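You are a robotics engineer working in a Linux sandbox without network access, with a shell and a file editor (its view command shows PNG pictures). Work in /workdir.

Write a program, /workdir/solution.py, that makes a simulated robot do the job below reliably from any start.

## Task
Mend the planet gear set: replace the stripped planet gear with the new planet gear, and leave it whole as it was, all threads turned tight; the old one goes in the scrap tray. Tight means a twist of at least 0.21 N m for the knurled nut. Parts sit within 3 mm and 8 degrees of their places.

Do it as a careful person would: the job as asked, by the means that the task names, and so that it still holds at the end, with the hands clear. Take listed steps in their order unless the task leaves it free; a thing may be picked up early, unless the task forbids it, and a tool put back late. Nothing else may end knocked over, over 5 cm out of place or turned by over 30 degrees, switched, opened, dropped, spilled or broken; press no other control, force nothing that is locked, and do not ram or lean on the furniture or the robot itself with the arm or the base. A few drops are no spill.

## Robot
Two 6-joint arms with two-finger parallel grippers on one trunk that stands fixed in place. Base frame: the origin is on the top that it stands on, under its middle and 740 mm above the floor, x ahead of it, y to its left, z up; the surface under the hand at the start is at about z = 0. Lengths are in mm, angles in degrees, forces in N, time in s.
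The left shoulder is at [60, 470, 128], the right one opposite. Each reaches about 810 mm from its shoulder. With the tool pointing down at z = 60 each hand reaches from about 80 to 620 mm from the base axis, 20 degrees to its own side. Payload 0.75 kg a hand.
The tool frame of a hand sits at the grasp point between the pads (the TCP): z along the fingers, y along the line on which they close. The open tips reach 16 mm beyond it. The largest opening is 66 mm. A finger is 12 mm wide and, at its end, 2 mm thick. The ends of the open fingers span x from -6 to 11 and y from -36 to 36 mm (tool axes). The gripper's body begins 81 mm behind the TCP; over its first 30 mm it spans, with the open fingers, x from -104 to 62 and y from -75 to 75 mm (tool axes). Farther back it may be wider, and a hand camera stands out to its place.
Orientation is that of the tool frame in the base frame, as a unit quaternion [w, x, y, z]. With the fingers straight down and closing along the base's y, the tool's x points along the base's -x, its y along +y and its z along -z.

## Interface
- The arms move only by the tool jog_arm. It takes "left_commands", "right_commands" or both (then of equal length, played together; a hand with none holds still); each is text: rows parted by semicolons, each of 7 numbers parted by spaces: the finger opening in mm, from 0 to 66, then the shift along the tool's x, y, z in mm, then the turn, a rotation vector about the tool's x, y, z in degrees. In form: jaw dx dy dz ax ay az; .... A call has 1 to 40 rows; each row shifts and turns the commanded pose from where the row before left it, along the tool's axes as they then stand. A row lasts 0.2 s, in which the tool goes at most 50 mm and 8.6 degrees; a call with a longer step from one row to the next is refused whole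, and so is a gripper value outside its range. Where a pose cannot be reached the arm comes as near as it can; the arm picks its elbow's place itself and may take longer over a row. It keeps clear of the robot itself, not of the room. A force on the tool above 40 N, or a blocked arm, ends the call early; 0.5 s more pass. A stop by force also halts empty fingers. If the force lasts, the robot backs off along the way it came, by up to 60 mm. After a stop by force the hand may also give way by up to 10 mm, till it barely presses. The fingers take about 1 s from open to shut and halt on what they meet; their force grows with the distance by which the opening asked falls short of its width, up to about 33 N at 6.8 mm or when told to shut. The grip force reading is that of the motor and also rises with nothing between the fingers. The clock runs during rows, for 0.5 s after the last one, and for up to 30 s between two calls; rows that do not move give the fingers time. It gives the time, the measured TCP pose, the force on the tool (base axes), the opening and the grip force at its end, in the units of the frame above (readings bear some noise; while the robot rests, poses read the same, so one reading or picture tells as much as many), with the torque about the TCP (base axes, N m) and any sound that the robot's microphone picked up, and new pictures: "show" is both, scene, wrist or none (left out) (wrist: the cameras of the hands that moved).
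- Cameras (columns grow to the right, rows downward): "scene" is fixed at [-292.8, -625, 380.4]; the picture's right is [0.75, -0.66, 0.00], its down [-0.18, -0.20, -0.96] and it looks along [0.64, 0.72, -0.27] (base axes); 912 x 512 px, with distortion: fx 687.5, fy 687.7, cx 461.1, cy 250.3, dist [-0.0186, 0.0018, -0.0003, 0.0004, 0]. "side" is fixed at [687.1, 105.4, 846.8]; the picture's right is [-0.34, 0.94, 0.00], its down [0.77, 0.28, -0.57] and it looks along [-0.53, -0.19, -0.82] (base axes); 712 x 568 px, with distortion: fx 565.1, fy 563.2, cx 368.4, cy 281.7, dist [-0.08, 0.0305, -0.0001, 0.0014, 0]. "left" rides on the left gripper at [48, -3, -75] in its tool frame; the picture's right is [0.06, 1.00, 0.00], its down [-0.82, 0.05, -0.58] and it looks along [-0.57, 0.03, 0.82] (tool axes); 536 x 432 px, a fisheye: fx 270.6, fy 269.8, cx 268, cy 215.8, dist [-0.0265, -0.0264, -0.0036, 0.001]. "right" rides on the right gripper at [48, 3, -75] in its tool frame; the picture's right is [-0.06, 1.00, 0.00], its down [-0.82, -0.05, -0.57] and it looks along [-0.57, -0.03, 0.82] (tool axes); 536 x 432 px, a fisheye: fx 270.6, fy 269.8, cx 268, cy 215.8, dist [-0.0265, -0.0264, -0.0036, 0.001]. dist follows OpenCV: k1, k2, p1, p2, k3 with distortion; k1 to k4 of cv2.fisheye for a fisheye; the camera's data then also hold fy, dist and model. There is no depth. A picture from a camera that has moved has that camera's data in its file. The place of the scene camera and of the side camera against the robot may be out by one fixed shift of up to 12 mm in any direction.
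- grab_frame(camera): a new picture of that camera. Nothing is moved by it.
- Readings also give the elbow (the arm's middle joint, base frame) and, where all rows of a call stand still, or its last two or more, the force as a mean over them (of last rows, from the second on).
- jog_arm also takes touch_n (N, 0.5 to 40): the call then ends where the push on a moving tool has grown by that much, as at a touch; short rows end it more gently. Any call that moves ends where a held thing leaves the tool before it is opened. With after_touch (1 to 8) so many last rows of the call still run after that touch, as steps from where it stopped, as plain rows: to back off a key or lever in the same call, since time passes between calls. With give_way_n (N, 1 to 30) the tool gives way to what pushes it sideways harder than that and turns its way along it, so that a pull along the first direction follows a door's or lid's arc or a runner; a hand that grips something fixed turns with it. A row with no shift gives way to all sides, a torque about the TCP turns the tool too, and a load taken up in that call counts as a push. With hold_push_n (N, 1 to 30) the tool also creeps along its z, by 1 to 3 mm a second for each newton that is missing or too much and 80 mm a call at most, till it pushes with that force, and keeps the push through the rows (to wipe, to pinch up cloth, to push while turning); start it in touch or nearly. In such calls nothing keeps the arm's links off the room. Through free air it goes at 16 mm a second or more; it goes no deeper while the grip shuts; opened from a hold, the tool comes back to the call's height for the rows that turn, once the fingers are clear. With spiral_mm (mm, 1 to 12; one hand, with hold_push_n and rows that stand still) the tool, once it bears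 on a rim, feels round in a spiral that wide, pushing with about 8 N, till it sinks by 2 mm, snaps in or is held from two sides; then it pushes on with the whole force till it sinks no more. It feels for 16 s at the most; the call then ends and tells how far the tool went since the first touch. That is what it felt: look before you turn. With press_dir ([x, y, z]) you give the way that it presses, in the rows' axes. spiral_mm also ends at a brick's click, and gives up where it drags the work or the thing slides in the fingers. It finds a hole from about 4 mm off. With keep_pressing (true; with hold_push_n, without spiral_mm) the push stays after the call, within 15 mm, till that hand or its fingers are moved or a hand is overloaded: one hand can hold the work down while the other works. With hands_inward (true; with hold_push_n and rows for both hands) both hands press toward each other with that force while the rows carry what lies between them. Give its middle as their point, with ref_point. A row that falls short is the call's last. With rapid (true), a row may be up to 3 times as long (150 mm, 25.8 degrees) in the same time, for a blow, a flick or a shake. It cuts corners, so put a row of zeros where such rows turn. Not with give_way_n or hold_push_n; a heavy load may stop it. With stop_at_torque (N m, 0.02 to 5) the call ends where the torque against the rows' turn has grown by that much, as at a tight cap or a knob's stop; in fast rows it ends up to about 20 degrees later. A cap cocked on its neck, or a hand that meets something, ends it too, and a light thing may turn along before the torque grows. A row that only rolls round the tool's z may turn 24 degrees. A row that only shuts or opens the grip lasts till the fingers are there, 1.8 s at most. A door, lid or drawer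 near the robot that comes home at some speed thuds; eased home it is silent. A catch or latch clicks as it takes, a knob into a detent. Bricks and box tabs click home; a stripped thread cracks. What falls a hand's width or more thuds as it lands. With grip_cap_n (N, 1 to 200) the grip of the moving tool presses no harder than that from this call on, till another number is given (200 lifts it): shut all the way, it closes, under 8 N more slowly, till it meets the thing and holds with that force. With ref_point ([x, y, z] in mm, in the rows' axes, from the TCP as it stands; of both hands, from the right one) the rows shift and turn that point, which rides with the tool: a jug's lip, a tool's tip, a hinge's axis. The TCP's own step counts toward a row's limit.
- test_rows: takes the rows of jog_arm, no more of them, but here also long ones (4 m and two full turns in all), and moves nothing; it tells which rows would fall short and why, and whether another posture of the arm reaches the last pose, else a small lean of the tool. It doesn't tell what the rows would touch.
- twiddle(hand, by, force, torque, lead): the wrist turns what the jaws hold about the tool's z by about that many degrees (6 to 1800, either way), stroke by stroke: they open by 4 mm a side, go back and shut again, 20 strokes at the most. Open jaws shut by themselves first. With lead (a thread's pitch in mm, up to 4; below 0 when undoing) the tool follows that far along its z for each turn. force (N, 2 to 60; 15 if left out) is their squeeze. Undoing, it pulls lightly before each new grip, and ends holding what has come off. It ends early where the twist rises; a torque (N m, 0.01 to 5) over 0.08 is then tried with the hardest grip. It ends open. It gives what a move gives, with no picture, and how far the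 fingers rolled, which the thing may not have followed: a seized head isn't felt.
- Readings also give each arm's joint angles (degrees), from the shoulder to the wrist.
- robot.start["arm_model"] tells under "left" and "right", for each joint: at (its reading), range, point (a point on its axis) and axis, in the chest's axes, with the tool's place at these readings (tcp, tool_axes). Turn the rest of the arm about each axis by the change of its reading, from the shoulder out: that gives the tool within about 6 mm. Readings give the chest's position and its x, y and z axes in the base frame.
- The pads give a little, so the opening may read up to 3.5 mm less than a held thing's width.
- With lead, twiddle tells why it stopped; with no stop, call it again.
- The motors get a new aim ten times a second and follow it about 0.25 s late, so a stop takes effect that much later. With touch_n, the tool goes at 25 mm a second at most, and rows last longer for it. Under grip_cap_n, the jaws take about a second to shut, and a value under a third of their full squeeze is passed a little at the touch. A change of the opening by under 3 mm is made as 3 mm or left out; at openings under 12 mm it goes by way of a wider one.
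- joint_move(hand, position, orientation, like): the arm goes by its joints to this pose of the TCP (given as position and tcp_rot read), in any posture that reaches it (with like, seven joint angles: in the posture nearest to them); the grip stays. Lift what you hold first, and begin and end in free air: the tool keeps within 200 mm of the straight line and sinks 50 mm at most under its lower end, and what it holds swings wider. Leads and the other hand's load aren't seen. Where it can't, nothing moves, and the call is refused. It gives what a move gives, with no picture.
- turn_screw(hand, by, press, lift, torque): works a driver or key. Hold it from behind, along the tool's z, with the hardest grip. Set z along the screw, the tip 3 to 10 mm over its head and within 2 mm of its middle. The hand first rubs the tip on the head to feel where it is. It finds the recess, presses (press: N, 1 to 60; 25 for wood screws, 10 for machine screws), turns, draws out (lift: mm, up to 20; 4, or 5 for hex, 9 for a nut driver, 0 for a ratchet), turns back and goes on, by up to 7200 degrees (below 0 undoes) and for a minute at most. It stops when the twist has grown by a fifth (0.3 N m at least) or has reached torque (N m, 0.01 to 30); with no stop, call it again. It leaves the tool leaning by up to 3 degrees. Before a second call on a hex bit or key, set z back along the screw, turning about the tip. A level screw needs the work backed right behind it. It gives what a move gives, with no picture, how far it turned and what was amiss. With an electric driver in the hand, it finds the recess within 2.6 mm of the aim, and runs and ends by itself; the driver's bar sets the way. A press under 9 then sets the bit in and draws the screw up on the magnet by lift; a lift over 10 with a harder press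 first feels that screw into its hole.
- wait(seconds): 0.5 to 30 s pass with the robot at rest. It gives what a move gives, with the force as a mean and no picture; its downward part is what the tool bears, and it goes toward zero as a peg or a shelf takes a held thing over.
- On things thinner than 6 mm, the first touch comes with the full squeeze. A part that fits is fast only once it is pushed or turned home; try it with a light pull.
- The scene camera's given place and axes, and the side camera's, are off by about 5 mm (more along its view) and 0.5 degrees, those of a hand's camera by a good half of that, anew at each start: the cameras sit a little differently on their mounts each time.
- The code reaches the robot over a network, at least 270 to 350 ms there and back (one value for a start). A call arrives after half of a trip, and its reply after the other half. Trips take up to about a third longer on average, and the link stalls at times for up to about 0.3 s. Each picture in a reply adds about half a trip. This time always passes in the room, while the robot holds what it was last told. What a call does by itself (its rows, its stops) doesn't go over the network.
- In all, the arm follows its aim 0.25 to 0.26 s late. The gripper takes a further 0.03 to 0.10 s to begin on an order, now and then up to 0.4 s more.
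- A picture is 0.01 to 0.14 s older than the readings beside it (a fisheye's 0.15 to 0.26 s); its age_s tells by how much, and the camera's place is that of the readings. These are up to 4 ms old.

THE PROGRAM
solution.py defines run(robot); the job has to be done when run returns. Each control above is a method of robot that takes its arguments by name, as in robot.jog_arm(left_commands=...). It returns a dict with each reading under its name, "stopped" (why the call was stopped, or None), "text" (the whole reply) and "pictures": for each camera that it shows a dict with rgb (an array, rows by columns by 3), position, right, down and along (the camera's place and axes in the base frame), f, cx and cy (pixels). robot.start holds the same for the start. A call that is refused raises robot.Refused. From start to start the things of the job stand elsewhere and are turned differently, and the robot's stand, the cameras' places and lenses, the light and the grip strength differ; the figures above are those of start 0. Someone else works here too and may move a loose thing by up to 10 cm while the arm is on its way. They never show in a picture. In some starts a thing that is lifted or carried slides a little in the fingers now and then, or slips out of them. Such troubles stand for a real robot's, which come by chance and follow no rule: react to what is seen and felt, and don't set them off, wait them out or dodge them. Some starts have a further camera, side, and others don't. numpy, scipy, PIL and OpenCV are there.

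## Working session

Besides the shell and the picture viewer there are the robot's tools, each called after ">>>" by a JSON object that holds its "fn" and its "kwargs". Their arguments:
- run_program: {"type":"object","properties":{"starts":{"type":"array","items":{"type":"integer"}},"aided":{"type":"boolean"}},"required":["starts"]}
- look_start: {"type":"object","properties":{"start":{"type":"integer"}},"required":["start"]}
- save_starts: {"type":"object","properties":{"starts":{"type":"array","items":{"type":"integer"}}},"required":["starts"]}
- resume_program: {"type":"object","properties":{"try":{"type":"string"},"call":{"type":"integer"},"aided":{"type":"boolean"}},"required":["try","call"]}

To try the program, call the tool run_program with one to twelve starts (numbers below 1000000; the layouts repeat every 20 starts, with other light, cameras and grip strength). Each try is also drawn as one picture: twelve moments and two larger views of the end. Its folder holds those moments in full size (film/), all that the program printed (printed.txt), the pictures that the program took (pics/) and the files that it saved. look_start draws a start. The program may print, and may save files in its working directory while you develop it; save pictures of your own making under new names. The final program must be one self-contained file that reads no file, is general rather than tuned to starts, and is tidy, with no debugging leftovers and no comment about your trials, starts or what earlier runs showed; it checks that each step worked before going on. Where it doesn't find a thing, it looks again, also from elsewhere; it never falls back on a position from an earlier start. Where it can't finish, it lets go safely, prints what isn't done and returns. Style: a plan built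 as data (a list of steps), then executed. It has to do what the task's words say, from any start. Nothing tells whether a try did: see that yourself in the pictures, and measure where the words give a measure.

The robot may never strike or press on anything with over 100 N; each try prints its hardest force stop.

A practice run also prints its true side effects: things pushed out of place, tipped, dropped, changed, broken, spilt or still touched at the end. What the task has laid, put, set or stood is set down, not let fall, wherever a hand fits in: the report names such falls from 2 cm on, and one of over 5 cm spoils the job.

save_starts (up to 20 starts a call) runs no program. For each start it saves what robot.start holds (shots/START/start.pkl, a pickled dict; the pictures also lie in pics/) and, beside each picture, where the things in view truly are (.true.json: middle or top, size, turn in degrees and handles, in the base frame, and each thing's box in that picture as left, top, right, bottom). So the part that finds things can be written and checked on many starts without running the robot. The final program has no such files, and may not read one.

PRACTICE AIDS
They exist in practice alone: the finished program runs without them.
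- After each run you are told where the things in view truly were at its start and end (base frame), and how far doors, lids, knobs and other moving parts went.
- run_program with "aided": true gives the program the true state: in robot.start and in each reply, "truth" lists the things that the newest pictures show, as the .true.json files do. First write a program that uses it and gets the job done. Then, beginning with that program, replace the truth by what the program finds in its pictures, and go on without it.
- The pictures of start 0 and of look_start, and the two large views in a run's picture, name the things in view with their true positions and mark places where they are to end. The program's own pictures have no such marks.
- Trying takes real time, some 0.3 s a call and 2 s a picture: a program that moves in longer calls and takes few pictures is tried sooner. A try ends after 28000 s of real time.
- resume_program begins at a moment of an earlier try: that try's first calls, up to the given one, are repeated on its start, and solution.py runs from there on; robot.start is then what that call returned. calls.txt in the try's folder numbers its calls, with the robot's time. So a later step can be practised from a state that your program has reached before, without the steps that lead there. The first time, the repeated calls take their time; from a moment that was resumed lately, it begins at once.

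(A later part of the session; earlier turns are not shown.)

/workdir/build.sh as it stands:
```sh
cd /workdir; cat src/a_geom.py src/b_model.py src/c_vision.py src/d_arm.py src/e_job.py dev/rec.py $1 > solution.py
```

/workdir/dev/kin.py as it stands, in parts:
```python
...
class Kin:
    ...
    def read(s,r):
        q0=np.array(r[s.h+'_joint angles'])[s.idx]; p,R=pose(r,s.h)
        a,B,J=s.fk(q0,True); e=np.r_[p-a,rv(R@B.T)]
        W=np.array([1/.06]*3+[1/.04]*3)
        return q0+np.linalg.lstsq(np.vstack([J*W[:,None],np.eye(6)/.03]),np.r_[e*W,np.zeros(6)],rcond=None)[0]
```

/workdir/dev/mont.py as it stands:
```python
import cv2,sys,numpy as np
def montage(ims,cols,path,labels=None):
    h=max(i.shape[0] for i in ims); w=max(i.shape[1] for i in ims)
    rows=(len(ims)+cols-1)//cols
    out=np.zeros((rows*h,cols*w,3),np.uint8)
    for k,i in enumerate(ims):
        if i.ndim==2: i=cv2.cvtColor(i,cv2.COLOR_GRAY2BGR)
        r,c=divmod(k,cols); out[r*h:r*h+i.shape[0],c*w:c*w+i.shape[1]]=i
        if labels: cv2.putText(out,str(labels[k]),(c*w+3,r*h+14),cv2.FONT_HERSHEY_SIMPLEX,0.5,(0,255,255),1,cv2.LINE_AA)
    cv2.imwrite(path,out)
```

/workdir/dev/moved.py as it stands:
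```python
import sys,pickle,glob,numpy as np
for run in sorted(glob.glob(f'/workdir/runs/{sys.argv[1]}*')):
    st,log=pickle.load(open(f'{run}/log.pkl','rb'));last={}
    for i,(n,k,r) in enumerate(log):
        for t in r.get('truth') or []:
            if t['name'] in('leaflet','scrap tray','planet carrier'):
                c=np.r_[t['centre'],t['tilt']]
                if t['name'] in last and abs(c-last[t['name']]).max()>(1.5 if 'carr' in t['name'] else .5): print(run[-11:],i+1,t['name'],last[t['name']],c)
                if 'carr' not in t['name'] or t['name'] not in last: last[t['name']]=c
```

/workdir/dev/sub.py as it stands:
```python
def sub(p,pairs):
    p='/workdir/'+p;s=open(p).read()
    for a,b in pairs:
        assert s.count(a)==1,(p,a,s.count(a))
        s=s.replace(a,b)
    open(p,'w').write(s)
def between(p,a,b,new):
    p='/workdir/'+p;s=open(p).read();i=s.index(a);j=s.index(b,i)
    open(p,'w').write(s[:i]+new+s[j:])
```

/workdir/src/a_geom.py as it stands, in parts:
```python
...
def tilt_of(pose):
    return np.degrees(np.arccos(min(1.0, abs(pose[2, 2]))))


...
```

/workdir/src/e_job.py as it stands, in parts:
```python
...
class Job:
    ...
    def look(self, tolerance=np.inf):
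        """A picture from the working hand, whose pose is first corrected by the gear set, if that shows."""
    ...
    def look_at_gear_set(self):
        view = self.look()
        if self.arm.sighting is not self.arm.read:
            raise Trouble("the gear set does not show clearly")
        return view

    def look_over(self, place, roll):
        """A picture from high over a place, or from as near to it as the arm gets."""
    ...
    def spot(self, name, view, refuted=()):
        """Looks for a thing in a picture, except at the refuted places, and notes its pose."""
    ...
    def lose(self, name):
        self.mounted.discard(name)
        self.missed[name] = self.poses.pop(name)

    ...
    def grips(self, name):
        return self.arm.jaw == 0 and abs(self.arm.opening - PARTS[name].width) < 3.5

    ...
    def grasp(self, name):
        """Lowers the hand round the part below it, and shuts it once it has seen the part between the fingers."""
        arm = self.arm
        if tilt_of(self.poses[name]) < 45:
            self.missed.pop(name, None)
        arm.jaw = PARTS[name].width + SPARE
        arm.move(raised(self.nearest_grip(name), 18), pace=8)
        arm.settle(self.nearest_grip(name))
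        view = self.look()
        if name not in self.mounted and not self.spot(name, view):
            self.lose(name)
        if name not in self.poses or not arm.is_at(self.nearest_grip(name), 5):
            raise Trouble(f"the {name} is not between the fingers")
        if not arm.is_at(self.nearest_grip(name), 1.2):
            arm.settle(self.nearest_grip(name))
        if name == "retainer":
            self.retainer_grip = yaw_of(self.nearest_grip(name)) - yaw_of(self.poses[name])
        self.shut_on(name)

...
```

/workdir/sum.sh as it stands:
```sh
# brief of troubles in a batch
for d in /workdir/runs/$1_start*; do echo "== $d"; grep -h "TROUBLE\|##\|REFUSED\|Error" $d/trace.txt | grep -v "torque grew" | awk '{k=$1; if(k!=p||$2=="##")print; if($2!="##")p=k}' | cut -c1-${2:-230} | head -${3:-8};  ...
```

```bash
cd /workdir && for r in 017_start7 018_start3; do grep -v "^[0-9]* *look" runs/$r/trace.txt | sed -n 6,22p | cut -c1-330; done; cat dev/lib.py
```

```text
11 > pick_up collar t=417
12  move r[ 40.7 9. 220.2] y54 t0.1 o66.0 g0 F[ -7. -10. -5.] q0.00 miss [-0.4 -1.1 0.2] 
13  spot collar True [53.7 61.7 10.5] 70 90 T[55. 66. 11.] y154 t90 f-1
15  move r[55.7 67.5 87.1] y70 t0.1 o66.0 g0 F[ -8. -15. -1.] q-0.02 miss [-0.2 -0.6 -0.9] 
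16  move r[55.3 68. 51.5] y70 t0.5 o66.0 g0 F[2. 1. 4.] q-0.02 miss [-0.6 -0.1 -0.6] 
17  spot collar True [52.7 62. 10.5] 63 90 T[55. 66. 11.] y154 t90 f-1
18  move r[55.1 68.2 37.3] y63 t0.0 o34.0 g0 F[2. 2. 4.] q-0.01 miss [-0.7 0.2 -0.9] 
19  move r[55.2 67. 18.6] y63 t0.1 o34.0 g0 F[1. 2. 4.] q-0.03 miss [-0.5 -1.1 -1.6] 
20  move r[55.9 67.8 19.7] y63 t0.0 o34.0 g0 F[ -8. -12. 0.] q0.02 miss [ 0.2 -0.3 -0.5] 
21  spot collar False T[55. 66. 11.] y154 t90 f-1
21  TROUBLE pick_up the collar is not between the fingers r[55.7 68.1 19.5] y63 t0.1 o34.0 g0 F[ -8. -12. 0.] q0.02 T[55. 66. 11.] y154 t90 f-1
21 > unload t=438
21 > release t=438
23  jaw 48 r[56.1 68.4 19.8] y63 t0.1 o48.0 g0 F[ 6. 8. -0.] q-0.01 T[55. 66. 11.] y154 t90 f-1
24  move r[55.4 68.2 52.2] y63 t0.2 o48.0 g0 F[ 1. 2. -6.] q-0.01 miss [-0.7 -0.3 0.4] 
24 > pick_up collar t=443
25  move r[55.5 68.5 89.3] y63 t0.2 o48.0 g0 F[ 1. -1. -5.] q-0.04 miss [0.1 0.3 0.3] 
11 > pick_up collar t=300
12  move r[-43.3 -6.3 219.9] y84 t0.2 o66.1 g0 F[ 2. 12. 3.] q-0.01 miss [-1. 0. -0.1] 
13  spot collar True [-77.6 57.1 10.5] -63 90 T[-76. 52. 11.] y35 t90 f-1
14  ## test_rows ["right hand would fall short: row 5 (row 5: the arm would meet the robot's body; short by 35.0 mm and 4.0 degrees; no clear posture reaches the last pose from here)"]
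15  ## test_rows ["right hand would fall short: row 5 (row 5: the arm would meet the robot's body; short by 34.0 mm and 3.0 degrees; no clear posture reaches the last pose from here)"]
16  ## test_rows ["right hand would fall short: row 5 (row 5: the arm would meet the robot's body; short by 25.0 mm and 3.0 degrees; no clear posture reaches the last pose from here)"]
17  ## test_rows ["right hand would fall short: row 5 (row 5: the arm would meet the robot's body; short by 26.0 mm and 3.0 degrees; no clear posture reaches the last pose from here)"]
18  ## test_rows ["right hand would fall short: row 5 (row 5: the arm would meet the robot's body; short by 48.0 mm and 6.0 degrees; no clear posture reaches the last pose from here)"]
19  ## test_rows ["right hand would fall short: row 5 (row 5: the arm would meet the robot's body; short by 50.0 mm and 6.0 degrees; no clear posture reaches the last pose from here)"]
19  TROUBLE pick_up the hand has no room at the collar r[-44.2 -6.5 220.3] y84 t0.1 o66.1 g0 F[ 2. 12. 3.] q-0.01 T[-76. 52. 11.] y35 t90 f-1
19 > unload t=309
19 > release t=309
21  jaw 66 r[-44.1 -6.2 220. ] y84 t0.2 o66.1 g0 F[1. 9. 4.] q0.00 T[-76. 52. 11.] y35 t90 f-1
22  move r[-44.1 -6.2 220. ] y84 t0.2 o66.1 g0 F[1. 9. 4.] q-0.00 miss [ 0. 0. -0.] 
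22 > pick_up collar t=316
23  ## test_rows ["right hand would fall short: row 5 (row 5: the arm would meet the robot's body; short by 35.0 mm and 4.0 degrees; no clear posture reaches the last pose from here)"]
24  ## test_rows ["right hand would fall short: row 5 (row 5: the arm would meet the robot's body; short by 34.0 mm and 3.0 degrees; no clear posture reaches the last pose from here)"]
import sys,pickle,glob,time,json
sys.path.insert(0,'/workdir/dev')
for f in ('a_geom','b_model','c_vision','d_arm','e_job'):
    try: exec(compile(open(f'/workdir/src/{f}.py').read(),f'/workdir/src/{f}.py','exec'))
    except FileNotFoundError: pass
from mont import montage
np.set_printoptions(suppress=True,linewidth=200,precision=2)
def crop(rgb,c,w,size=500):
    s=size/w;o=np.array(c)-w/2
    return cv2.warpAffine(rgb[:,:,::-1].astype(np.uint8),np.array([[s,0,-s*o[0]],[0,s,-s*o[1]]]),(size,size),flags=cv2.INTER_CUBIC)
def draw(v,dbg=None,size=400):
    dbg=dbg or [v.debug]
    allp=np.concatenate([d[0] for d in dbg]);c=(allp.min(0)+allp.max(0))/2; w=(allp.max(0)-allp.min(0)).max()+20
    im=crop(v.rgb,c,w,size);s=size/w;o=c-w/2
    for px,n,m,g in dbg:
        for p,gg in zip(px,g): cv2.circle(im,tuple(int(x*16) for x in (p-o)*s),20,(0,255,255) if gg else (255,0,255),-1,cv2.LINE_AA,4)
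    return im
def load(run):
    run=sorted(glob.glob(f'/workdir/runs/*{run}'))[-1]
    st,log=pickle.load(open(f'{run}/log.pkl','rb'))
    sh=pickle.load(open(f'{run}/shots.pkl','rb'))
    for s in sh: s['pic']=list(log[s['call']-1][2]['pictures'].values())[0]
    return st,log,sh
def sview(s):
    v=View(s['pic']);v.pose=s['cam'];v.hide_fingers(s['tool'],s['opening']);return v
```

```bash
cd /workdir && python - <<'E'
exec(open('dev/sub.py').read())
sub('src/e_job.py',[("""        if tilt_of(self.poses[name]) < 45:
            self.missed.pop(name, None)
        arm.jaw =""","""        arm.jaw ="""),
("""        view = self.look()
        if name not in self.mounted and not self.spot(name, view):
            self.lose(name)
        if name not in self.poses or""","""        view = self.look()
        if name not in self.mounted and tilt_of(self.poses[name]) < 45:
            self.missed.pop(name, None)
            if not self.spot(name, view):
                self.lose(name)
        if name not in self.poses or""")])
E
sh build.sh dev/x_resume.py
```

```text
(no output)
```

>>> {"fn": "resume_program", "kwargs": {"try": "014_start7", "call": 173, "aided": true}}

```text
start 7: the program ran to its end; ended at 520 s after 61 calls; force stops 0; side effects: none; picture: runs/019_start7/film.png
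truly, at the start (base frame, mm): planet gear middle [334.0, -80.0, 53.0], turned -90.0 degrees; planet gear middle [283.0, -51.0, 53.0], turned -90.0 degrees; planet gear middle [106.0, -149.0, 7.0], turned 81.0 degrees; gear retainer middle [308.0, -80.0, 67.0], turned -90.0 degrees; brass collar middle [300.0, -80.0, 78.0], turned -90.0 degrees; knurled nut middle [300.0, -80.0, 89.0], turned -90.0 degrees; stripped planet gear middle [283.0, -109.0, 53.0], turned -90.0 degrees; scrap scrap tray top [280.0, 150.0, 4.0], turned -90.0 degrees; planet carrier middle [300.0, -80.0, 55.0], turned -90.0 degrees; scrap tray middle [280.0, 150.0, 18.0], turned -90.0 degrees; leaflet middle [562.0, -6.0, 133.0], turned -105.0 degrees
truly, at the end (base frame, mm): planet gear middle [334.0, -80.0, 53.0], turned -88.0 degrees; planet gear middle [283.0, -51.0, 53.0], turned -90.0 degrees; planet gear middle [106.0, -149.0, 7.0], turned 81.0 degrees; gear retainer middle [308.0, -80.0, 67.0], turned -90.0 degrees; brass collar middle [187.0, -80.0, 5.0], turned 15.0 degrees; knurled nut middle [299.0, -194.0, 6.0], turned -78.0 degrees; stripped planet gear middle [283.0, -110.0, 53.0], turned -90.0 degrees; scrap scrap tray top [280.0, 150.0, 4.0], turned -90.0 degrees; scrap tray middle [280.0, 150.0, 18.0], turned -90.0 degrees; planet carrier middle [300.0, -80.0, 55.0], turned -90.0 degrees
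Trouble when trying to again: the collar does not lie where it was put
collar T[-113.    0.    5.] y15 t180 f0
The gear set is mended.
```

>>> {"fn": "resume_program", "kwargs": {"try": "014_start5", "call": 208, "aided": true}}

```text
start 5: the program ran to its end; ended at 592 s after 45 calls; force stops 0; side effects: pg gear worn was dropped, not set down; stripped planet gear was let fall 9 cm into its place; picture: runs/020_start5/film.png
truly, at the start (base frame, mm): planet gear middle [184.0, 20.0, 53.0], turned -90.0 degrees; planet gear middle [133.0, 49.0, 53.0], turned -90.0 degrees; planet gear middle [215.0, -110.0, 7.0], turned -74.0 degrees; gear retainer middle [159.0, 20.0, 67.0], turned -90.0 degrees; brass collar middle [150.0, 20.0, 78.0], turned -90.0 degrees; knurled nut middle [150.0, 20.0, 89.0], turned -90.0 degrees; stripped planet gear middle [133.0, -9.0, 53.0], turned -90.0 degrees; scrap scrap tray top [130.0, 250.0, 4.0], turned -90.0 degrees; leaflet middle [443.0, 71.0, 133.0], turned -100.0 degrees; planet carrier middle [150.0, 20.0, 55.0], turned -90.0 degrees; scrap tray middle [130.0, 250.0, 18.0], turned -90.0 degrees
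truly, at the end (base frame, mm): planet gear middle [184.0, 20.0, 53.0], turned -90.0 degrees; planet gear middle [133.0, 50.0, 53.0], turned -90.0 degrees; planet gear middle [217.0, -113.0, 7.0], turned -74.0 degrees; gear retainer middle [281.0, 127.0, 7.0], turned -90.0 degrees; brass collar middle [259.0, -47.0, 5.0], turned -106.0 degrees; knurled nut middle [134.0, -94.0, 6.0], turned 58.0 degrees; stripped planet gear middle [70.0, 15.0, 7.0], turned -170.0 degrees; scrap scrap tray top [130.0, 250.0, 4.0], turned -90.0 degrees; scrap tray middle [130.0, 250.0, 18.0], turned -90.0 degrees; leaflet middle [443.0, 71.0, 133.0], turned -100.0 degrees; planet carrier middle [150.0, 20.0, 55.0], turned -90.0 degrees
Trouble when trying to again: the old gear is not between the fingers
Trouble when trying to again: the old gear is not between the fingers
Not done: again; take the hands clear.
```

>>> {"fn": "resume_program", "kwargs": {"try": "013_start49", "call": 148, "aided": true}}

```text
start 49: the program ran to its end; ended at 410 s after 48 calls; force stops 0; side effects: none; picture: runs/021_start49/film.png
truly, at the start (base frame, mm): planet gear middle [184.0, 20.0, 53.0], turned -90.0 degrees; planet gear middle [133.0, 49.0, 53.0], turned -90.0 degrees; planet gear middle [214.0, -192.0, 7.0], turned -90.0 degrees; gear retainer middle [159.0, 20.0, 67.0], turned -90.0 degrees; brass collar middle [150.0, 20.0, 78.0], turned -90.0 degrees; knurled nut middle [150.0, 20.0, 89.0], turned -90.0 degrees; stripped planet gear middle [133.0, -9.0, 53.0], turned -90.0 degrees; scrap scrap tray top [130.0, 250.0, 4.0], turned -90.0 degrees; leaflet middle [394.0, 15.0, 133.0], turned -83.0 degrees; planet carrier middle [150.0, 20.0, 55.0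], turned -90.0 degrees; scrap tray middle [130.0, 250.0, 18.0], turned -90.0 degrees
truly, at the end (base frame, mm): planet gear middle [184.0, 20.0, 53.0], turned -90.0 degrees; planet gear middle [133.0, 49.0, 53.0], turned -90.0 degrees; planet gear middle [214.0, -192.0, 7.0], turned -90.0 degrees; gear retainer middle [228.0, 116.0, 7.0], turned 173.0 degrees; brass collar middle [219.0, -89.0, 5.0], turned -105.0 degrees; knurled nut middle [149.0, -95.0, 6.0], turned -80.0 degrees; stripped planet gear middle [133.0, -10.0, 53.0], turned -90.0 degrees; scrap scrap tray top [130.0, 250.0, 4.0], turned -90.0 degrees; scrap tray middle [130.0, 250.0, 18.0], turned -90.0 degrees; planet carrier middle [150.0, 20.0, 55.0], turned -90.0 degrees; leaflet middle [394.0, 15.0, 133.0], turned -83.0 degrees
retainer T[78. 96.  7.] y173 t0 f0
The gear set is mended.
```

```bash
cd /workdir && for r in 020_start5; do grep -v "^[0-9]* *look" runs/$r/trace.txt | sed -n 6,22p | cut -c1-250; done; grep -v "^[0-9]* *look" runs/019_start7/trace.txt | sed -n 18,30p | cut -c1-200
```

```text
11 > pick_up old gear t=514
12  move r[-16.6 -5. 220.1] y82 t0.2 o65.9 g0 F[ 2. 8. -1.] q-0.03 miss [-0. 0.6 0.1] 
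13  spot old gear True [-79.9 -5.6 0.4] -32 0 T[-80. -5. 7.] y-170 t180 f0
15  move r[-75.8 -4.5 220.2] y-180 t17.8 o65.9 g0 F[ 3. 16. 5.] q-0.05 miss [1.1 1. 0.2] 
16  move r[-77.3 -5.1 53. ] y180 t18.1 o65.9 g0 F[1. 3. 4.] q-0.03 miss [-0.5 0.5 -0.1] 
17  spot old gear True [-82.2 -0.4 3.8] -28 0 T[-80. -5. 7.] y-170 t180 f0
18  move r[-77. 1.1 48.9] y179 t18.0 o57.0 g0 F[ -2. -15. 7.] q-0.15 miss [2.2 1.5 6.5] 
19  move r[-76.6 3.5 47.5] y179 t17.5 o57.0 g0 F[ -1. -10. 28.] q-0.53 miss [ 2.6 3.9 23.2] 
20  move r[-76.4 3.9 47.3] y178 t17.3 o57.0 g0 F[ -0. -14. 25.] q-0.52 miss [ 2.8 4.3 22.9] 
21  move r[-76.6 3.3 47.6] y179 t17.4 o57.0 g0 F[ -2. -24. 21.] q-0.53 miss [ 2.6 3.7 23.2] 
22  move r[-76.4 3.5 47.2] y179 t17.2 o57.0 g0 F[ 0. -9. 28.] q-0.46 miss [ 2.8 3.9 22.8] 
23  spot old gear True [-81.7 -0.4 3.9] -28 0 T[-80. -5. 7.] y-170 t180 f0
23  TROUBLE pick_up the old gear is not between the fingers r[-76.4 3.5 47.2] y179 t17.2 o57.0 g0 F[ 0. -9. 28.] q-0.46 T[-80. -5. 7.] y-170 t180 f0
23 > unload t=547
23 > release t=547
25  jaw 66 r[-76. 4. 47.4] y179 t17.2 o65.9 g0 F[2. 6. 4.] q-0.16 T[-80. -5. 7.] y-170 t180 f0
26  move r[-75.6 2.8 79.5] y179 t17.2 o65.9 g0 F[ 0. -1. -5.] q0.06 miss [ 0.4 -1.2 0.1] 
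25  move r[ 55.9 70.1 108.5] y64 t0.3 o19.6 g33 F[-0. -2. -6.] q0.04 miss [-0.1 1.5 0.7] T[55. 68. 98.] y149 t90 f87
26  move r[-119.9 -2.2 110.7] y-150 t37.9 o19.6 g33 F[-1. 8. -4.] q-0.06 miss [-0.8 1.1 2.8] T[-115. 4. 105.] y23 t128 f93
27  move r[-119.4 -1.8 51. ] y-150 t38.2 o19.6 g33 F[-1. 1. 3.] q-0.01 miss [-0.3 1.5 2.3] T[-115. 5. 45.] y22 t129 f33
29  push r[-119. -3.4 26.6] y-150 t38.0 o19.6 g33 F[-1. 2. 4.] q-0.05 miss [ 0.2 -0.1 2.4] T[-113. 1. 17.] y23 t129 f5
31  jaw 34 r[-119.5 -3.5 26.4] y-150 t37.9 o33.6 g0 F[-1. 1. -1.] q-0.03 T[-119. -6. 5.] y15 t180 f0
32  move r[-120.5 -4.7 55.7] y-150 t37.7 o33.6 g0 F[-0. -1. -7.] q0.07 miss [-1.1 -1.2 -2.6] 
33  spot collar False T[-119. -6. 5.] y15 t180 f0
33  TROUBLE lay_down the collar does not lie where it was put r[-120.5 -4.4 55.7] y-150 t37.6 o33.6 g0 F[-0. -1. -7.] q0.07 T[-119. -6. 5.] y15 t180 f0
33 > unload t=466
33 > release t=466
35  jaw 48 r[-120.4 -4.3 55.8] y-151 t37.5 o47.6 g0 F[0. 4. 1.] q-0.03 T[-119. -6. 5.] y15 t180 f0
36  move r[-121.1 -5.1 87. ] y-151 t37.3 o47.6 g0 F[ 0. 1. -6.] q0.09 miss [-0.7 -0.7 -0.8] 
36 > pick_up collar t=472
```

```bash
cd /workdir && sh build.sh && mkdir -p bak/src_021 && cp src/* bak/src_021/
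```

```text
(no output)
```

>>> {"fn": "run_program", "kwargs": {"starts": [66,69,73,74,75,60,63,64,72,76,79,78], "aided": true}}

```text
start 66: the program ran to its end; ended at 820 s after 418 calls; force stops 0; side effects: none; picture: runs/022_start66/film.png
truly, at the start (base frame, mm): planet gear middle [184.0, 20.0, 53.0], turned -90.0 degrees; planet gear middle [133.0, 49.0, 53.0], turned -90.0 degrees; planet gear middle [258.0, -247.0, 7.0], turned 96.0 degrees; gear retainer middle [159.0, 20.0, 67.0], turned -90.0 degrees; brass collar middle [150.0, 20.0, 78.0], turned -90.0 degrees; knurled nut middle [150.0, 20.0, 89.0], turned -90.0 degrees; stripped planet gear middle [133.0, -9.0, 53.0], turned -90.0 degrees; scrap scrap tray top [130.0, 250.0, 4.0], turned -90.0 degrees; leaflet middle [353.0, 97.0, 133.0], turned -82.0 degrees; planet carrier middle [150.0, 20.0, 55.0], turned -90.0 degrees; scrap tray middle [130.0, 250.0, 18.0], turned -90.0 degrees
truly, at the end (base frame, mm): planet gear middle [184.0, 19.0, 53.0], turned -91.0 degrees; planet gear middle [134.0, 49.0, 53.0], turned -91.0 degrees; planet gear middle [133.0, -9.0, 53.0], turned 140.0 degrees; gear retainer middle [159.0, 20.0, 67.0], turned -91.0 degrees; brass collar middle [150.0, 20.0, 78.0], turned -99.0 degrees; knurled nut middle [150.0, 20.0, 89.0], turned 73.0 degrees; stripped planet gear middle [133.0, 248.0, 11.0], turned -149.0 degrees; scrap scrap tray top [130.0, 250.0, 4.0], turned -90.0 degrees; scrap tray middle [130.0, 250.0, 18.0], turned -90.0 degrees; leaflet middle [353.0, 97.0, 133.0], turned -82.0 degrees; planet carrier middle [150.0, 20.0, 55.0], turned -91.0 degrees
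Trouble when trying to put the collar back: the collar is not on its seat
The gear set is mended.

start 69: the program ran to its end; ended at 712 s after 345 calls; force stops 0; side effects: none; picture: runs/022_start69/film.png
truly, at the start (base frame, mm): planet gear middle [184.0, 20.0, 53.0], turned -90.0 degrees; planet gear middle [133.0, 49.0, 53.0], turned -90.0 degrees; planet gear middle [214.0, -192.0, 7.0], turned -90.0 degrees; gear retainer middle [158.0, 20.0, 67.0], turned -90.0 degrees; brass collar middle [150.0, 20.0, 78.0], turned -90.0 degrees; knurled nut middle [150.0, 20.0, 89.0], turned -90.0 degrees; stripped planet gear middle [133.0, -9.0, 53.0], turned -90.0 degrees; scrap scrap tray top [130.0, 250.0, 4.0], turned -90.0 degrees; leaflet middle [394.0, 15.0, 133.0], turned -83.0 degrees; planet carrier middle [150.0, 20.0, 55.0], turned -90.0 degrees; scrap tray middle [130.0, 250.0, 18.0], turned -90.0 degrees
truly, at the end (base frame, mm): planet gear middle [184.0, 19.0, 53.0], turned -91.0 degrees; planet gear middle [134.0, 50.0, 53.0], turned -91.0 degrees; planet gear middle [133.0, -9.0, 53.0], turned -61.0 degrees; gear retainer middle [159.0, 20.0, 67.0], turned -92.0 degrees; brass collar middle [150.0, 20.0, 78.0], turned -96.0 degrees; knurled nut middle [150.0, 20.0, 89.0], turned -160.0 degrees; stripped planet gear middle [127.0, 248.0, 11.0], turned 179.0 degrees; scrap scrap tray top [130.0, 250.0, 4.0], turned -90.0 degrees; scrap tray middle [130.0, 250.0, 18.0], turned -90.0 degrees; planet carrier middle [150.0, 20.0, 55.0], turned -91.0 degrees; leaflet middle [394.0, 15.0, 133.0], turned -83.0 degrees
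The gear set is mended.

start 73: the program ran to its end; ended at 713 s after 358 calls; force stops 0; side effects: none; picture: runs/022_start73/film.png
truly, at the start (base frame, mm): planet gear middle [234.0, -30.0, 53.0], turned -90.0 degrees; planet gear middle [183.0, -1.0, 53.0], turned -90.0 degrees; planet gear middle [266.0, -191.0, 7.0], turned -92.0 degrees; gear retainer middle [208.0, -30.0, 67.0], turned -90.0 degrees; brass collar middle [200.0, -30.0, 78.0], turned -90.0 degrees; knurled nut middle [200.0, -30.0, 89.0], turned -90.0 degrees; stripped planet gear middle [183.0, -59.0, 53.0], turned -90.0 degrees; scrap scrap tray top [180.0, 200.0, 4.0], turned -90.0 degrees; leaflet middle [467.0, -111.0, 133.0], turned -86.0 degrees; planet carrier middle [200.0, -30.0, 55.0], turned -90.0 degrees; scrap tray middle [180.0, 200.0, 18.0], turned -90.0 degrees
truly, at the end (base frame, mm): planet gear middle [234.0, -31.0, 53.0], turned -91.0 degrees; planet gear middle [184.0, 0.0, 53.0], turned -91.0 degrees; planet gear middle [183.0, -59.0, 53.0], turned -48.0 degrees; gear retainer middle [208.0, -30.0, 67.0], turned -92.0 degrees; brass collar middle [200.0, -30.0, 78.0], turned -78.0 degrees; knurled nut middle [200.0, -30.0, 89.0], turned 55.0 degrees; stripped planet gear middle [181.0, 198.0, 11.0], turned -45.0 degrees; scrap scrap tray top [180.0, 200.0, 4.0], turned -90.0 degrees; scrap tray middle [180.0, 200.0, 18.0], turned -90.0 degrees; leaflet middle [467.0, -111.0, 133.0], turned -86.0 degrees; planet carrier middle [200.0, -30.0, 55.0], turned -91.0 degrees
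The gear set is mended.

start 74: the program ran to its end; ended at 704 s after 352 calls; force stops 0; side effects: none; picture: runs/022_start74/film.png
truly, at the start (base frame, mm): planet gear middle [334.0, 20.0, 53.0], turned -90.0 degrees; planet gear middle [283.0, 49.0, 53.0], turned -90.0 degrees; planet gear middle [241.0, -248.0, 7.0], turned -58.0 degrees; gear retainer middle [309.0, 20.0, 67.0], turned -90.0 degrees; brass collar middle [300.0, 20.0, 78.0], turned -90.0 degrees; knurled nut middle [300.0, 20.0, 89.0], turned -90.0 degrees; stripped planet gear middle [283.0, -10.0, 53.0], turned -90.0 degrees; scrap scrap tray top [280.0, 250.0, 4.0], turned -90.0 degrees; planet carrier middle [300.0, 20.0, 55.0], turned -90.0 degrees; scrap tray middle [280.0, 250.0, 18.0], turned -90.0 degrees; leaflet middle [548.0, 7.0, 133.0], turned -89.0 degrees
truly, at the end (base frame, mm): planet gear middle [334.0, 19.0, 53.0], turned -91.0 degrees; planet gear middle [283.0, 49.0, 53.0], turned -91.0 degrees; planet gear middle [283.0, -9.0, 53.0], turned -14.0 degrees; gear retainer middle [308.0, 20.0, 67.0], turned -92.0 degrees; brass collar middle [300.0, 20.0, 78.0], turned -90.0 degrees; knurled nut middle [300.0, 20.0, 89.0], turned 55.0 degrees; stripped planet gear middle [281.0, 250.0, 11.0], turned 180.0 degrees; scrap scrap tray top [280.0, 250.0, 4.0], turned -90.0 degrees; scrap tray middle [280.0, 250.0, 18.0], turned -90.0 degrees; planet carrier middle [300.0, 20.0, 55.0], turned -91.0 degrees
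The gear set is mended.

start 75: the program ran to its end; ended at 857 s after 409 calls; force stops 0; side effects: none; picture: runs/022_start75/film.png
truly, at the start (base frame, mm): planet gear middle [184.0, -30.0, 53.0], turned -90.0 degrees; planet gear middle [133.0, -1.0, 53.0], turned -90.0 degrees; planet gear middle [122.0, -190.0, 7.0], turned 145.0 degrees; gear retainer middle [158.0, -30.0, 67.0], turned -90.0 degrees; brass collar middle [150.0, -30.0, 78.0], turned -90.0 degrees; knurled nut middle [150.0, -30.0, 89.0], turned -90.0 degrees; stripped planet gear middle [133.0, -59.0, 53.0], turned -90.0 degrees; scrap scrap tray top [130.0, 200.0, 4.0], turned -90.0 degrees; leaflet middle [424.0, -91.0, 133.0], turned -103.0 degrees; planet carrier middle [150.0, -30.0, 55.0], turned -90.0 degrees; scrap tray middle [130.0, 200.0, 18.0], turned -90.0 degrees
truly, at the end (base frame, mm): planet gear middle [184.0, -31.0, 53.0], turned -91.0 degrees; planet gear middle [133.0, -1.0, 53.0], turned -91.0 degrees; planet gear middle [132.0, -59.0, 53.0], turned 158.0 degrees; gear retainer middle [158.0, -30.0, 67.0], turned -92.0 degrees; brass collar middle [150.0, -30.0, 78.0], turned -82.0 degrees; knurled nut middle [150.0, -30.0, 89.0], turned 164.0 degrees; stripped planet gear middle [129.0, 200.0, 11.0], turned -144.0 degrees; scrap scrap tray top [130.0, 200.0, 4.0], turned -90.0 degrees; scrap tray middle [130.0, 200.0, 18.0], turned -90.0 degrees; leaflet middle [424.0, -91.0, 133.0], turned -103.0 degrees; planet carrier middle [150.0, -30.0, 55.0], turned -91.0 degrees
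Trouble when trying to screw the nut on: stopped in row 26 (right hand): the held thing left the tool; the commanded pose is now the measured one
The gear set is mended.

start 60: the program ran to its end; ended at 729 s after 375 calls; force stops 0; side effects: none; picture: runs/022_start60/film.png
truly, at the start (base frame, mm): planet gear middle [334.0, -80.0, 53.0], turned -90.0 degrees; planet gear middle [283.0, -51.0, 53.0], turned -90.0 degrees; planet gear middle [134.0, -170.0, 7.0], turned 123.0 degrees; gear retainer middle [308.0, -80.0, 67.0], turned -90.0 degrees; brass collar middle [300.0, -80.0, 78.0], turned -90.0 degrees; knurled nut middle [300.0, -80.0, 89.0], turned -90.0 degrees; stripped planet gear middle [283.0, -110.0, 53.0], turned -90.0 degrees; scrap scrap tray top [280.0, 150.0, 4.0], turned -90.0 degrees; scrap tray middle [280.0, 150.0, 18.0], turned -90.0 degrees; planet carrier middle [300.0, -80.0, 55.0], turned -90.0 degrees; leaflet middle [590.0, 0.0, 133.0], turned -82.0 degrees
truly, at the end (base frame, mm): planet gear middle [334.0, -81.0, 53.0], turned -91.0 degrees; planet gear middle [284.0, -51.0, 53.0], turned -91.0 degrees; planet gear middle [282.0, -109.0, 53.0], turned 107.0 degrees; gear retainer middle [308.0, -80.0, 67.0], turned -92.0 degrees; brass collar middle [300.0, -80.0, 78.0], turned -87.0 degrees; knurled nut middle [300.0, -80.0, 89.0], turned 72.0 degrees; stripped planet gear middle [283.0, 145.0, 11.0], turned -45.0 degrees; scrap scrap tray top [280.0, 150.0, 4.0], turned -90.0 degrees; scrap tray middle [280.0, 150.0, 18.0], turned -90.0 degrees; planet carrier middle [300.0, -80.0, 55.0], turned -91.0 degrees
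The gear set is mended.

start 63: the program ran to its end; ended at 711 s after 359 calls; force stops 0; side effects: none; picture: runs/022_start63/film.png
truly, at the start (base frame, mm): planet gear middle [184.0, -30.0, 53.0], turned -90.0 degrees; planet gear middle [133.0, -1.0, 53.0], turned -90.0 degrees; planet gear middle [255.0, -15.0, 7.0], turned 180.0 degrees; gear retainer middle [158.0, -30.0, 67.0], turned -90.0 degrees; brass collar middle [150.0, -30.0, 78.0], turned -90.0 degrees; knurled nut middle [150.0, -30.0, 89.0], turned -90.0 degrees; stripped planet gear middle [133.0, -59.0, 53.0], turned -90.0 degrees; scrap scrap tray top [130.0, 200.0, 4.0], turned -90.0 degrees; leaflet middle [447.0, 52.0, 133.0], turned -80.0 degrees; planet carrier middle [150.0, -30.0, 55.0], turned -90.0 degrees; scrap tray middle [130.0, 200.0, 18.0], turned -90.0 degrees
truly, at the end (base frame, mm): planet gear middle [184.0, -31.0, 53.0], turned -91.0 degrees; planet gear middle [134.0, 0.0, 53.0], turned -91.0 degrees; planet gear middle [133.0, -59.0, 53.0], turned -151.0 degrees; gear retainer middle [159.0, -30.0, 67.0], turned -91.0 degrees; brass collar middle [150.0, -30.0, 78.0], turned -67.0 degrees; knurled nut middle [150.0, -30.0, 89.0], turned 51.0 degrees; stripped planet gear middle [130.0, 199.0, 11.0], turned 165.0 degrees; scrap scrap tray top [130.0, 200.0, 4.0], turned -90.0 degrees; scrap tray middle [130.0, 200.0, 18.0], turned -90.0 degrees; planet carrier middle [150.0, -30.0, 55.0], turned -91.0 degrees; leaflet middle [447.0, 52.0, 133.0], turned -80.0 degrees
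The gear set is mended.

start 64: the program ran to its end; ended at 742 s after 373 calls; force stops 0; side effects: none; picture: runs/022_start64/film.png
truly, at the start (base frame, mm): planet gear middle [384.0, -30.0, 53.0], turned -90.0 degrees; planet gear middle [333.0, -1.0, 53.0], turned -90.0 degrees; planet gear middle [356.0, -227.0, 7.0], turned 71.0 degrees; gear retainer middle [358.0, -30.0, 67.0], turned -90.0 degrees; brass collar middle [350.0, -30.0, 78.0], turned -90.0 degrees; knurled nut middle [350.0, -30.0, 89.0], turned -90.0 degrees; stripped planet gear middle [333.0, -60.0, 53.0], turned -90.0 degrees; scrap scrap tray top [330.0, 200.0, 4.0], turned -90.0 degrees; planet carrier middle [350.0, -30.0, 55.0], turned -90.0 degrees; scrap tray middle [330.0, 200.0, 18.0], turned -90.0 degrees; leaflet middle [586.0, -61.0, 133.0], turned -93.0 degrees
truly, at the end (base frame, mm): planet gear middle [384.0, -31.0, 53.0], turned -91.0 degrees; planet gear middle [334.0, -1.0, 53.0], turned -91.0 degrees; planet gear middle [333.0, -59.0, 53.0], turned 133.0 degrees; gear retainer middle [358.0, -30.0, 67.0], turned -92.0 degrees; brass collar middle [350.0, -30.0, 78.0], turned -94.0 degrees; knurled nut middle [350.0, -30.0, 89.0], turned 72.0 degrees; stripped planet gear middle [330.0, 199.0, 11.0], turned -15.0 degrees; scrap scrap tray top [330.0, 200.0, 4.0], turned -90.0 degrees; scrap tray middle [330.0, 200.0, 18.0], turned -90.0 degrees; planet carrier middle [350.0, -30.0, 55.0], turned -91.0 degrees; leaflet middle [586.0, -61.0, 133.0], turned -93.0 degrees
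The gear set is mended.

start 72: the program ran to its end; ended at 714 s after 361 calls; force stops 0; side effects: none; picture: runs/022_start72/film.png
truly, at the start (base frame, mm): planet gear middle [284.0, -130.0, 53.0], turned -90.0 degrees; planet gear middle [233.0, -101.0, 53.0], turned -90.0 degrees; planet gear middle [377.0, -55.0, 7.0], turned -69.0 degrees; gear retainer middle [258.0, -130.0, 67.0], turned -90.0 degrees; brass collar middle [250.0, -130.0, 78.0], turned -90.0 degrees; knurled nut middle [250.0, -130.0, 89.0], turned -90.0 degrees; stripped planet gear middle [233.0, -159.0, 53.0], turned -90.0 degrees; scrap scrap tray top [230.0, 100.0, 4.0], turned -90.0 degrees; scrap tray middle [230.0, 100.0, 18.0], turned -90.0 degrees; planet carrier middle [250.0, -130.0, 55.0], turned -90.0 degrees; leaflet middle [554.0, -80.0, 133.0], turned -83.0 degrees
truly, at the end (base frame, mm): planet gear middle [284.0, -131.0, 53.0], turned -91.0 degrees; planet gear middle [233.0, -101.0, 53.0], turned -91.0 degrees; planet gear middle [233.0, -159.0, 53.0], turned -86.0 degrees; gear retainer middle [259.0, -130.0, 67.0], turned -92.0 degrees; brass collar middle [250.0, -130.0, 78.0], turned -91.0 degrees; knurled nut middle [250.0, -130.0, 89.0], turned 72.0 degrees; stripped planet gear middle [230.0, 96.0, 11.0], turned -15.0 degrees; scrap scrap tray top [230.0, 100.0, 4.0], turned -90.0 degrees; planet carrier middle [250.0, -130.0, 55.0], turned -91.0 degrees; scrap tray middle [230.0, 100.0, 18.0], turned -90.0 degrees; leaflet middle [554.0, -80.0, 133.0], turned -83.0 degrees
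The gear set is mended.

start 76: the program ran to its end; ended at 722 s after 342 calls; force stops 0; side effects: none; picture: runs/022_start76/film.png
truly, at the start (base frame, mm): planet gear middle [234.0, 20.0, 53.0], turned -90.0 degrees; planet gear middle [183.0, 49.0, 53.0], turned -90.0 degrees; planet gear middle [227.0, 129.0, 7.0], turned 64.0 degrees; gear retainer middle [208.0, 20.0, 67.0], turned -90.0 degrees; brass collar middle [200.0, 20.0, 78.0], turned -90.0 degrees; knurled nut middle [200.0, 20.0, 89.0], turned -90.0 degrees; stripped planet gear middle [183.0, -9.0, 53.0], turned -90.0 degrees; scrap scrap tray top [180.0, 250.0, 4.0], turned -90.0 degrees; scrap tray middle [180.0, 250.0, 18.0], turned -90.0 degrees; planet carrier middle [200.0, 20.0, 55.0], turned -90.0 degrees; leaflet middle [451.0, -34.0, 133.0], turned -90.0 degrees
truly, at the end (base frame, mm): planet gear middle [234.0, 19.0, 53.0], turned -91.0 degrees; planet gear middle [184.0, 49.0, 53.0], turned -91.0 degrees; planet gear middle [183.0, -9.0, 53.0], turned -162.0 degrees; gear retainer middle [209.0, 20.0, 67.0], turned -91.0 degrees; brass collar middle [200.0, 20.0, 78.0], turned -94.0 degrees; knurled nut middle [200.0, 20.0, 89.0], turned 99.0 degrees; stripped planet gear middle [182.0, 249.0, 11.0], turned -150.0 degrees; scrap scrap tray top [180.0, 250.0, 4.0], turned -90.0 degrees; scrap tray middle [180.0, 250.0, 18.0], turned -90.0 degrees; planet carrier middle [200.0, 20.0, 55.0], turned -91.0 degrees; leaflet middle [451.0, -34.0, 133.0], turned -90.0 degrees
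The gear set is mended.

start 79: the program ran to its end; ended at 713 s after 355 calls; force stops 0; side effects: none; picture: runs/022_start79/film.png
truly, at the start (base frame, mm): planet gear middle [184.0, -80.0, 53.0], turned -90.0 degrees; planet gear middle [133.0, -51.0, 53.0], turned -90.0 degrees; planet gear middle [277.0, -253.0, 7.0], turned 21.0 degrees; gear retainer middle [158.0, -80.0, 67.0], turned -90.0 degrees; brass collar middle [150.0, -80.0, 78.0], turned -90.0 degrees; knurled nut middle [150.0, -80.0, 89.0], turned -90.0 degrees; stripped planet gear middle [133.0, -109.0, 53.0], turned -90.0 degrees; scrap scrap tray top [130.0, 150.0, 4.0], turned -90.0 degrees; leaflet middle [443.0, -140.0, 133.0], turned -85.0 degrees; planet carrier middle [150.0, -80.0, 55.0], turned -90.0 degrees
truly, at the end (base frame, mm): planet gear middle [184.0, -81.0, 53.0], turned -91.0 degrees; planet gear middle [134.0, -50.0, 53.0], turned -91.0 degrees; planet gear middle [133.0, -109.0, 53.0], turned 81.0 degrees; gear retainer middle [159.0, -80.0, 67.0], turned -91.0 degrees; brass collar middle [150.0, -80.0, 78.0], turned -78.0 degrees; knurled nut middle [150.0, -80.0, 89.0], turned 56.0 degrees; stripped planet gear middle [131.0, 148.0, 11.0], turned -75.0 degrees; scrap scrap tray top [130.0, 150.0, 4.0], turned -90.0 degrees; scrap tray middle [130.0, 150.0, 18.0], turned -90.0 degrees; leaflet middle [443.0, -140.0, 133.0], turned -85.0 degrees; planet carrier middle [150.0, -80.0, 55.0], turned -91.0 degrees
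The gear set is mended.

start 78: the program ran to its end; ended at 697 s after 338 calls; force stops 0; side effects: none; picture: runs/022_start78/film.png
truly, at the start (base frame, mm): planet gear middle [184.0, 20.0, 53.0], turned -90.0 degrees; planet gear middle [133.0, 49.0, 53.0], turned -90.0 degrees; planet gear middle [134.0, -115.0, 7.0], turned -95.0 degrees; gear retainer middle [159.0, 20.0, 67.0], turned -90.0 degrees; brass collar middle [150.0, 20.0, 78.0], turned -90.0 degrees; knurled nut middle [150.0, 20.0, 89.0], turned -90.0 degrees; stripped planet gear middle [133.0, -9.0, 53.0], turned -90.0 degrees; scrap scrap tray top [130.0, 250.0, 4.0], turned -90.0 degrees; leaflet middle [410.0, 44.0, 133.0], turned -94.0 degrees; scrap tray middle [130.0, 250.0, 18.0], turned -90.0 degrees; planet carrier middle [150.0, 20.0, 55.0], turned -90.0 degrees
truly, at the end (base frame, mm): planet gear middle [184.0, 20.0, 53.0], turned -91.0 degrees; planet gear middle [134.0, 50.0, 53.0], turned -91.0 degrees; planet gear middle [132.0, -9.0, 53.0], turned -96.0 degrees; gear retainer middle [158.0, 20.0, 67.0], turned -92.0 degrees; brass collar middle [150.0, 20.0, 78.0], turned -170.0 degrees; knurled nut middle [150.0, 20.0, 89.0], turned -142.0 degrees; stripped planet gear middle [132.0, 248.0, 11.0], turned -148.0 degrees; scrap scrap tray top [130.0, 250.0, 4.0], turned -90.0 degrees; scrap tray middle [130.0, 250.0, 18.0], turned -90.0 degrees; planet carrier middle [150.0, 20.0, 55.0], turned -91.0 degrees; leaflet middle [410.0, 44.0, 133.0], turned -94.0 degrees
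The gear set is mended.
```

```bash
cd /workdir && sh sum.sh 022 | grep -v "^==" ; python dev/moved.py 022; n=$(grep -n "TROUBLE" runs/022_start66/trace.txt | head -1 | cut -d: -f1); sed -n "$((n-22)),$((n+30))p" runs/022_start66/trace.txt | cut -c1-190
```

```text
265  TROUBLE put_on the collar is not on its seat r[ -0.7 3.5 125.5] y90 t0.4 o34.3 g0 F[-1. -0. -4.] q-0.02 T[ 0. 0. 79.] y-90 t0 f74
274   ## jog_arm ['stopped in row 26 (right hand): the held thing left the tool; the commanded pose is now the measured one']
274   TROUBLE slide_on stopped in row 26 (right hand): the held thing left the tool; the commanded pose is now the measured one r[ 8.9 -29.6 125.1] y179 t0.4 o0.0 g23 F[-1. -3. -2.] q-0.02 T[-138. -135. 15.] y-170 t90 f-4
247   look [0. 0. 0. 0. 0. 0.] 0.68 133
247   spot collar True [ 72.4 -107. -1. ] 0 0 T[ 73. -107. 5.] y-90 t0 f0
248   move r[ 72.4 -105.4 17.5] y90 t0.1 o33.7 g0 F[1. 1. 4.] q0.02 miss [ 0. -0.4 0.5] 
249   jaw 0 r[ 71.9 -105.2 17.6] y90 t0.0 o19.4 g33 F[1. 1. 7.] q0.02 T[ 72. -107. 5.] y-89 t0 f0
250   push r[ 72.6 -105.1 28.8] y90 t0.1 o19.4 g33 F[ 0. 1. -6.] q-0.02 miss [0.7 0.1 1.2] T[ 73. -107. 16.] y-89 t0 f11
251  > slide_on collar t=494
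252   move r[ 72.8 -104.7 122.2] y90 t0.3 o19.4 g33 F[ 2. 0. -6.] q-0.03 miss [0.2 0.4 0.5] T[ 73. -107. 109.] y-89 t0 f104
253   move r[ -0.3 2.3 126.8] y90 t0.1 o19.4 g32 F[ -2. -13. -3.] q0.02 miss [-0.3 0.5 0.2] T[ 0. -1. 115.] y-89 t0 f110
254   look [-0.2 0.4 0.8 0. 0. 0. ] 0.83 536
254   load [-0.4 -0. 0.4 -0. -0. -0. ] [ -0.4 1.3 108.6] 0.88 15 T[ 0. -1. 115.] y-89 t0 f110
255   move r[ -0.9 0.6 117.7] y90 t0.1 o19.4 g33 F[ 2. 12. 2.] q-0.02 miss [-0.9 -0.8 -3.3] T[ 0. -3. 105.] y-90 t0 f100
256   look [ 0.1 -0.1 -0.1 0. -0. -0. ] 0.82 505
256   load [-0. -0.1 0.1 -0. -0. -0. ] [-0.7 -1.2 98.9] 1.00 17 T[ 0. -3. 105.] y-90 t0 f100
257   move r[ -0.5 2.2 117. ] y90 t0.1 o19.4 g33 F[ -2. -12. -3.] q-0.02 miss [-0.5 0.5 0.3] T[ 0. -1. 105.] y-90 t0 f99
258   push r[ -0.6 2.3 107.3] y90 t0.3 o19.4 g33 F[-2. -5. 1.] q0.01 miss [-0.5 0.6 1.2] T[ 0. -1. 95.] y-89 t0 f90
259   push r[ -0.3 2.4 101.8] y90 t0.1 o19.4 g33 F[-2. -4. 1.] q-0.01 miss [-0.3 0.7 1.4] T[ 0. -1. 89.] y-89 t0 f84
260   push r[-0.4 2.1 97.9] y90 t0.1 o19.4 g33 F[-1. 3. 4.] q-0.01 miss [-0.4 0.4 3.1] T[ 0. -1. 86.] y-90 t0 f81
261   push r[-0.4 2.4 91.6] y90 t0.3 o19.4 g33 F[-0. 4. 3.] q-0.02 miss [-0.3 0.7 2.4] T[ 0. -1. 79.] y-90 t0 f74
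263  jaw 34 r[-1. 2.4 92.8] y90 t0.3 o34.3 g0 F[-0. 2. -0.] q-0.02 T[ 0. 0. 79.] y-90 t0 f74
264  move r[ -0.6 3.4 125.4] y90 t0.5 o34.3 g0 F[-1. -0. -4.] q-0.02 miss [0.4 1. 0.6] 
265  look [-0.1 0. 0.1 -0. -0. -0. ] 0.81 608
265  onpin collar True [ 0. -0.1 2.3 0. -0.3 -0. ] 0.68 26 l0.61 T[ 0. 0. 79.] y-90 t0 f74
265  TROUBLE put_on the collar is not on its seat r[ -0.7 3.5 125.5] y90 t0.4 o34.3 g0 F[-1. -0. -4.] q-0.02 T[ 0. 0. 79.] y-90 t0 f74
265 > unload t=519
265 > release t=519
267  jaw 48 r[ -1. 4.2 124.8] y90 t0.5 o48.3 g0 F[-1. -1. -2.] q-0.01 T[ 0. 0. 79.] y-90 t0 f74
268  move r[ -0.9 4. 157.6] y90 t0.8 o48.3 g0 F[ 1. -0. -5.] q-0.02 miss [ 0.1 -0.2 0.8] 
268 > put_on collar t=524
268  > pick_up collar t=524
270   move r[ 0.5 1.3 127.8] y90 t0.1 o66.0 g0 F[-0. 1. 4.] q0.03 miss [ 0.5 -0.7 2. ] 
271   look [ 0. 0. 0. 0. 0. -0.1] 0.82 689
271   onpin collar True [-0.2 -0. 1.3 0. -0.5 -0. ] 0.71 25 l0.62 T[ 0. 0. 79.] y-90 t0 f74
272   move r[ 0.8 1.8 111.7] y90 t0.3 o34.0 g0 F[1. 2. 3.] q-0.00 miss [ 0.8 -0.2 0.9] 
273   move r[-0.3 1.6 92.9] y90 t0.1 o34.0 g0 F[-1. 0. 4.] q0.02 miss [-0.3 -0.4 0. ] 
274   look [ 0.3 -0.2 0.1 0.1 0. -0. ] 0.82 512
275   jaw 0 r[-0. 1.7 92.7] y90 t0.0 o19.4 g33 F[2. 6. 8.] q0.01 T[ 1. 0. 79.] y-90 t0 f74
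276   push r[ 0. 1.1 101. ] y90 t0.4 o19.4 g33 F[-0. 2. -5.] q0.04 miss [ 0. -0.6 -0.7] T[ 0. -1. 87.] y-90 t0 f81
277   look [-0.2 0. -0.1 0. -0. 0. ] 0.81 474
278   push r[ -0.2 1.5 109.5] y90 t0.4 o19.4 g34 F[ 0. 1. -5.] q-0.02 miss [-0.2 -0.2 -1.3] T[ 0. -1. 95.] y-90 t0 f90
279   look [-0. -0.1 0.1 -0. -0. -0. ] 0.83 495
280   push r[ -0.2 1.1 119.4] y90 t0.3 o19.4 g33 F[-1. 0. -6.] q-0.02 miss [-0.2 -0.7 -0.5] T[ 0. -1. 105.] y-89 t0 f100
281   look [-0.2 -0. -0.1 -0. 0. 0. ] 0.84 512
282  > slide_on collar t=541
283   move r[ -0. 1. 124.1] y90 t0.3 o19.4 g33 F[-1. 0. -5.] q0.04 miss [-0. -0.7 -1.8] T[ 1. -1. 110.] y-89 t0 f105
284   look [-0.1 0.1 0. -0. 0. 0. ] 0.83 522
284   load [ 0.7 -0. 0.2 0. -0.2 -0. ] [ -0.1 -1.4 106. ] 0.65 11 T[ 1. -1. 110.] y-89 t0 f105
285   move r[ 0.1 2.7 119.6] y90 t0.4 o19.4 g33 F[-1. -2. 3.] q-0.00 miss [ 0.1 0.4 -0.5] T[ 1. 1. 105.] y-89 t0 f100
286   look [ 0.1 -0. 0. -0. 0. 0. ] 0.83 516
286   load [ 0.6 -0. 0.2 -0. -0.2 -0. ] [ 0.2 0.3 101.5] 0.65 11 T[ 1. 1. 105.] y-89 t0 f100
287   move r[ 0.2 3.3 116.3] y90 t0.0 o19.4 g33 F[ 2. 15. 2.] q0.06 miss [0.2 0.9 0.1] T[ 1. 1. 102.] y-89 t0 f97
288   push r[ -0.3 2.6 108.8] y90 t0.2 o19.4 g33 F[ 0. 2. 13.] q-0.06 miss [-0.3 0.2 3.2] T[ 1. 1. 96.] y-91 t19 f88
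289   push r[ -0.3 2.2 108.1] y90 t0.5 o19.4 g33 F[-0. 0. 18.] q-0.02 miss [-0.3 -0.1 8.2] T[ 1. 1. 96.] y-91 t18 f88
290   push r[ -0.4 2.2 107.9] y92 t0.7 o19.4 g32 F[-1. -2. 13.] q-0.02 miss [-1.9 -0.1 8. ] T[ 1. 1. 95.] y-90 t17 f88
```

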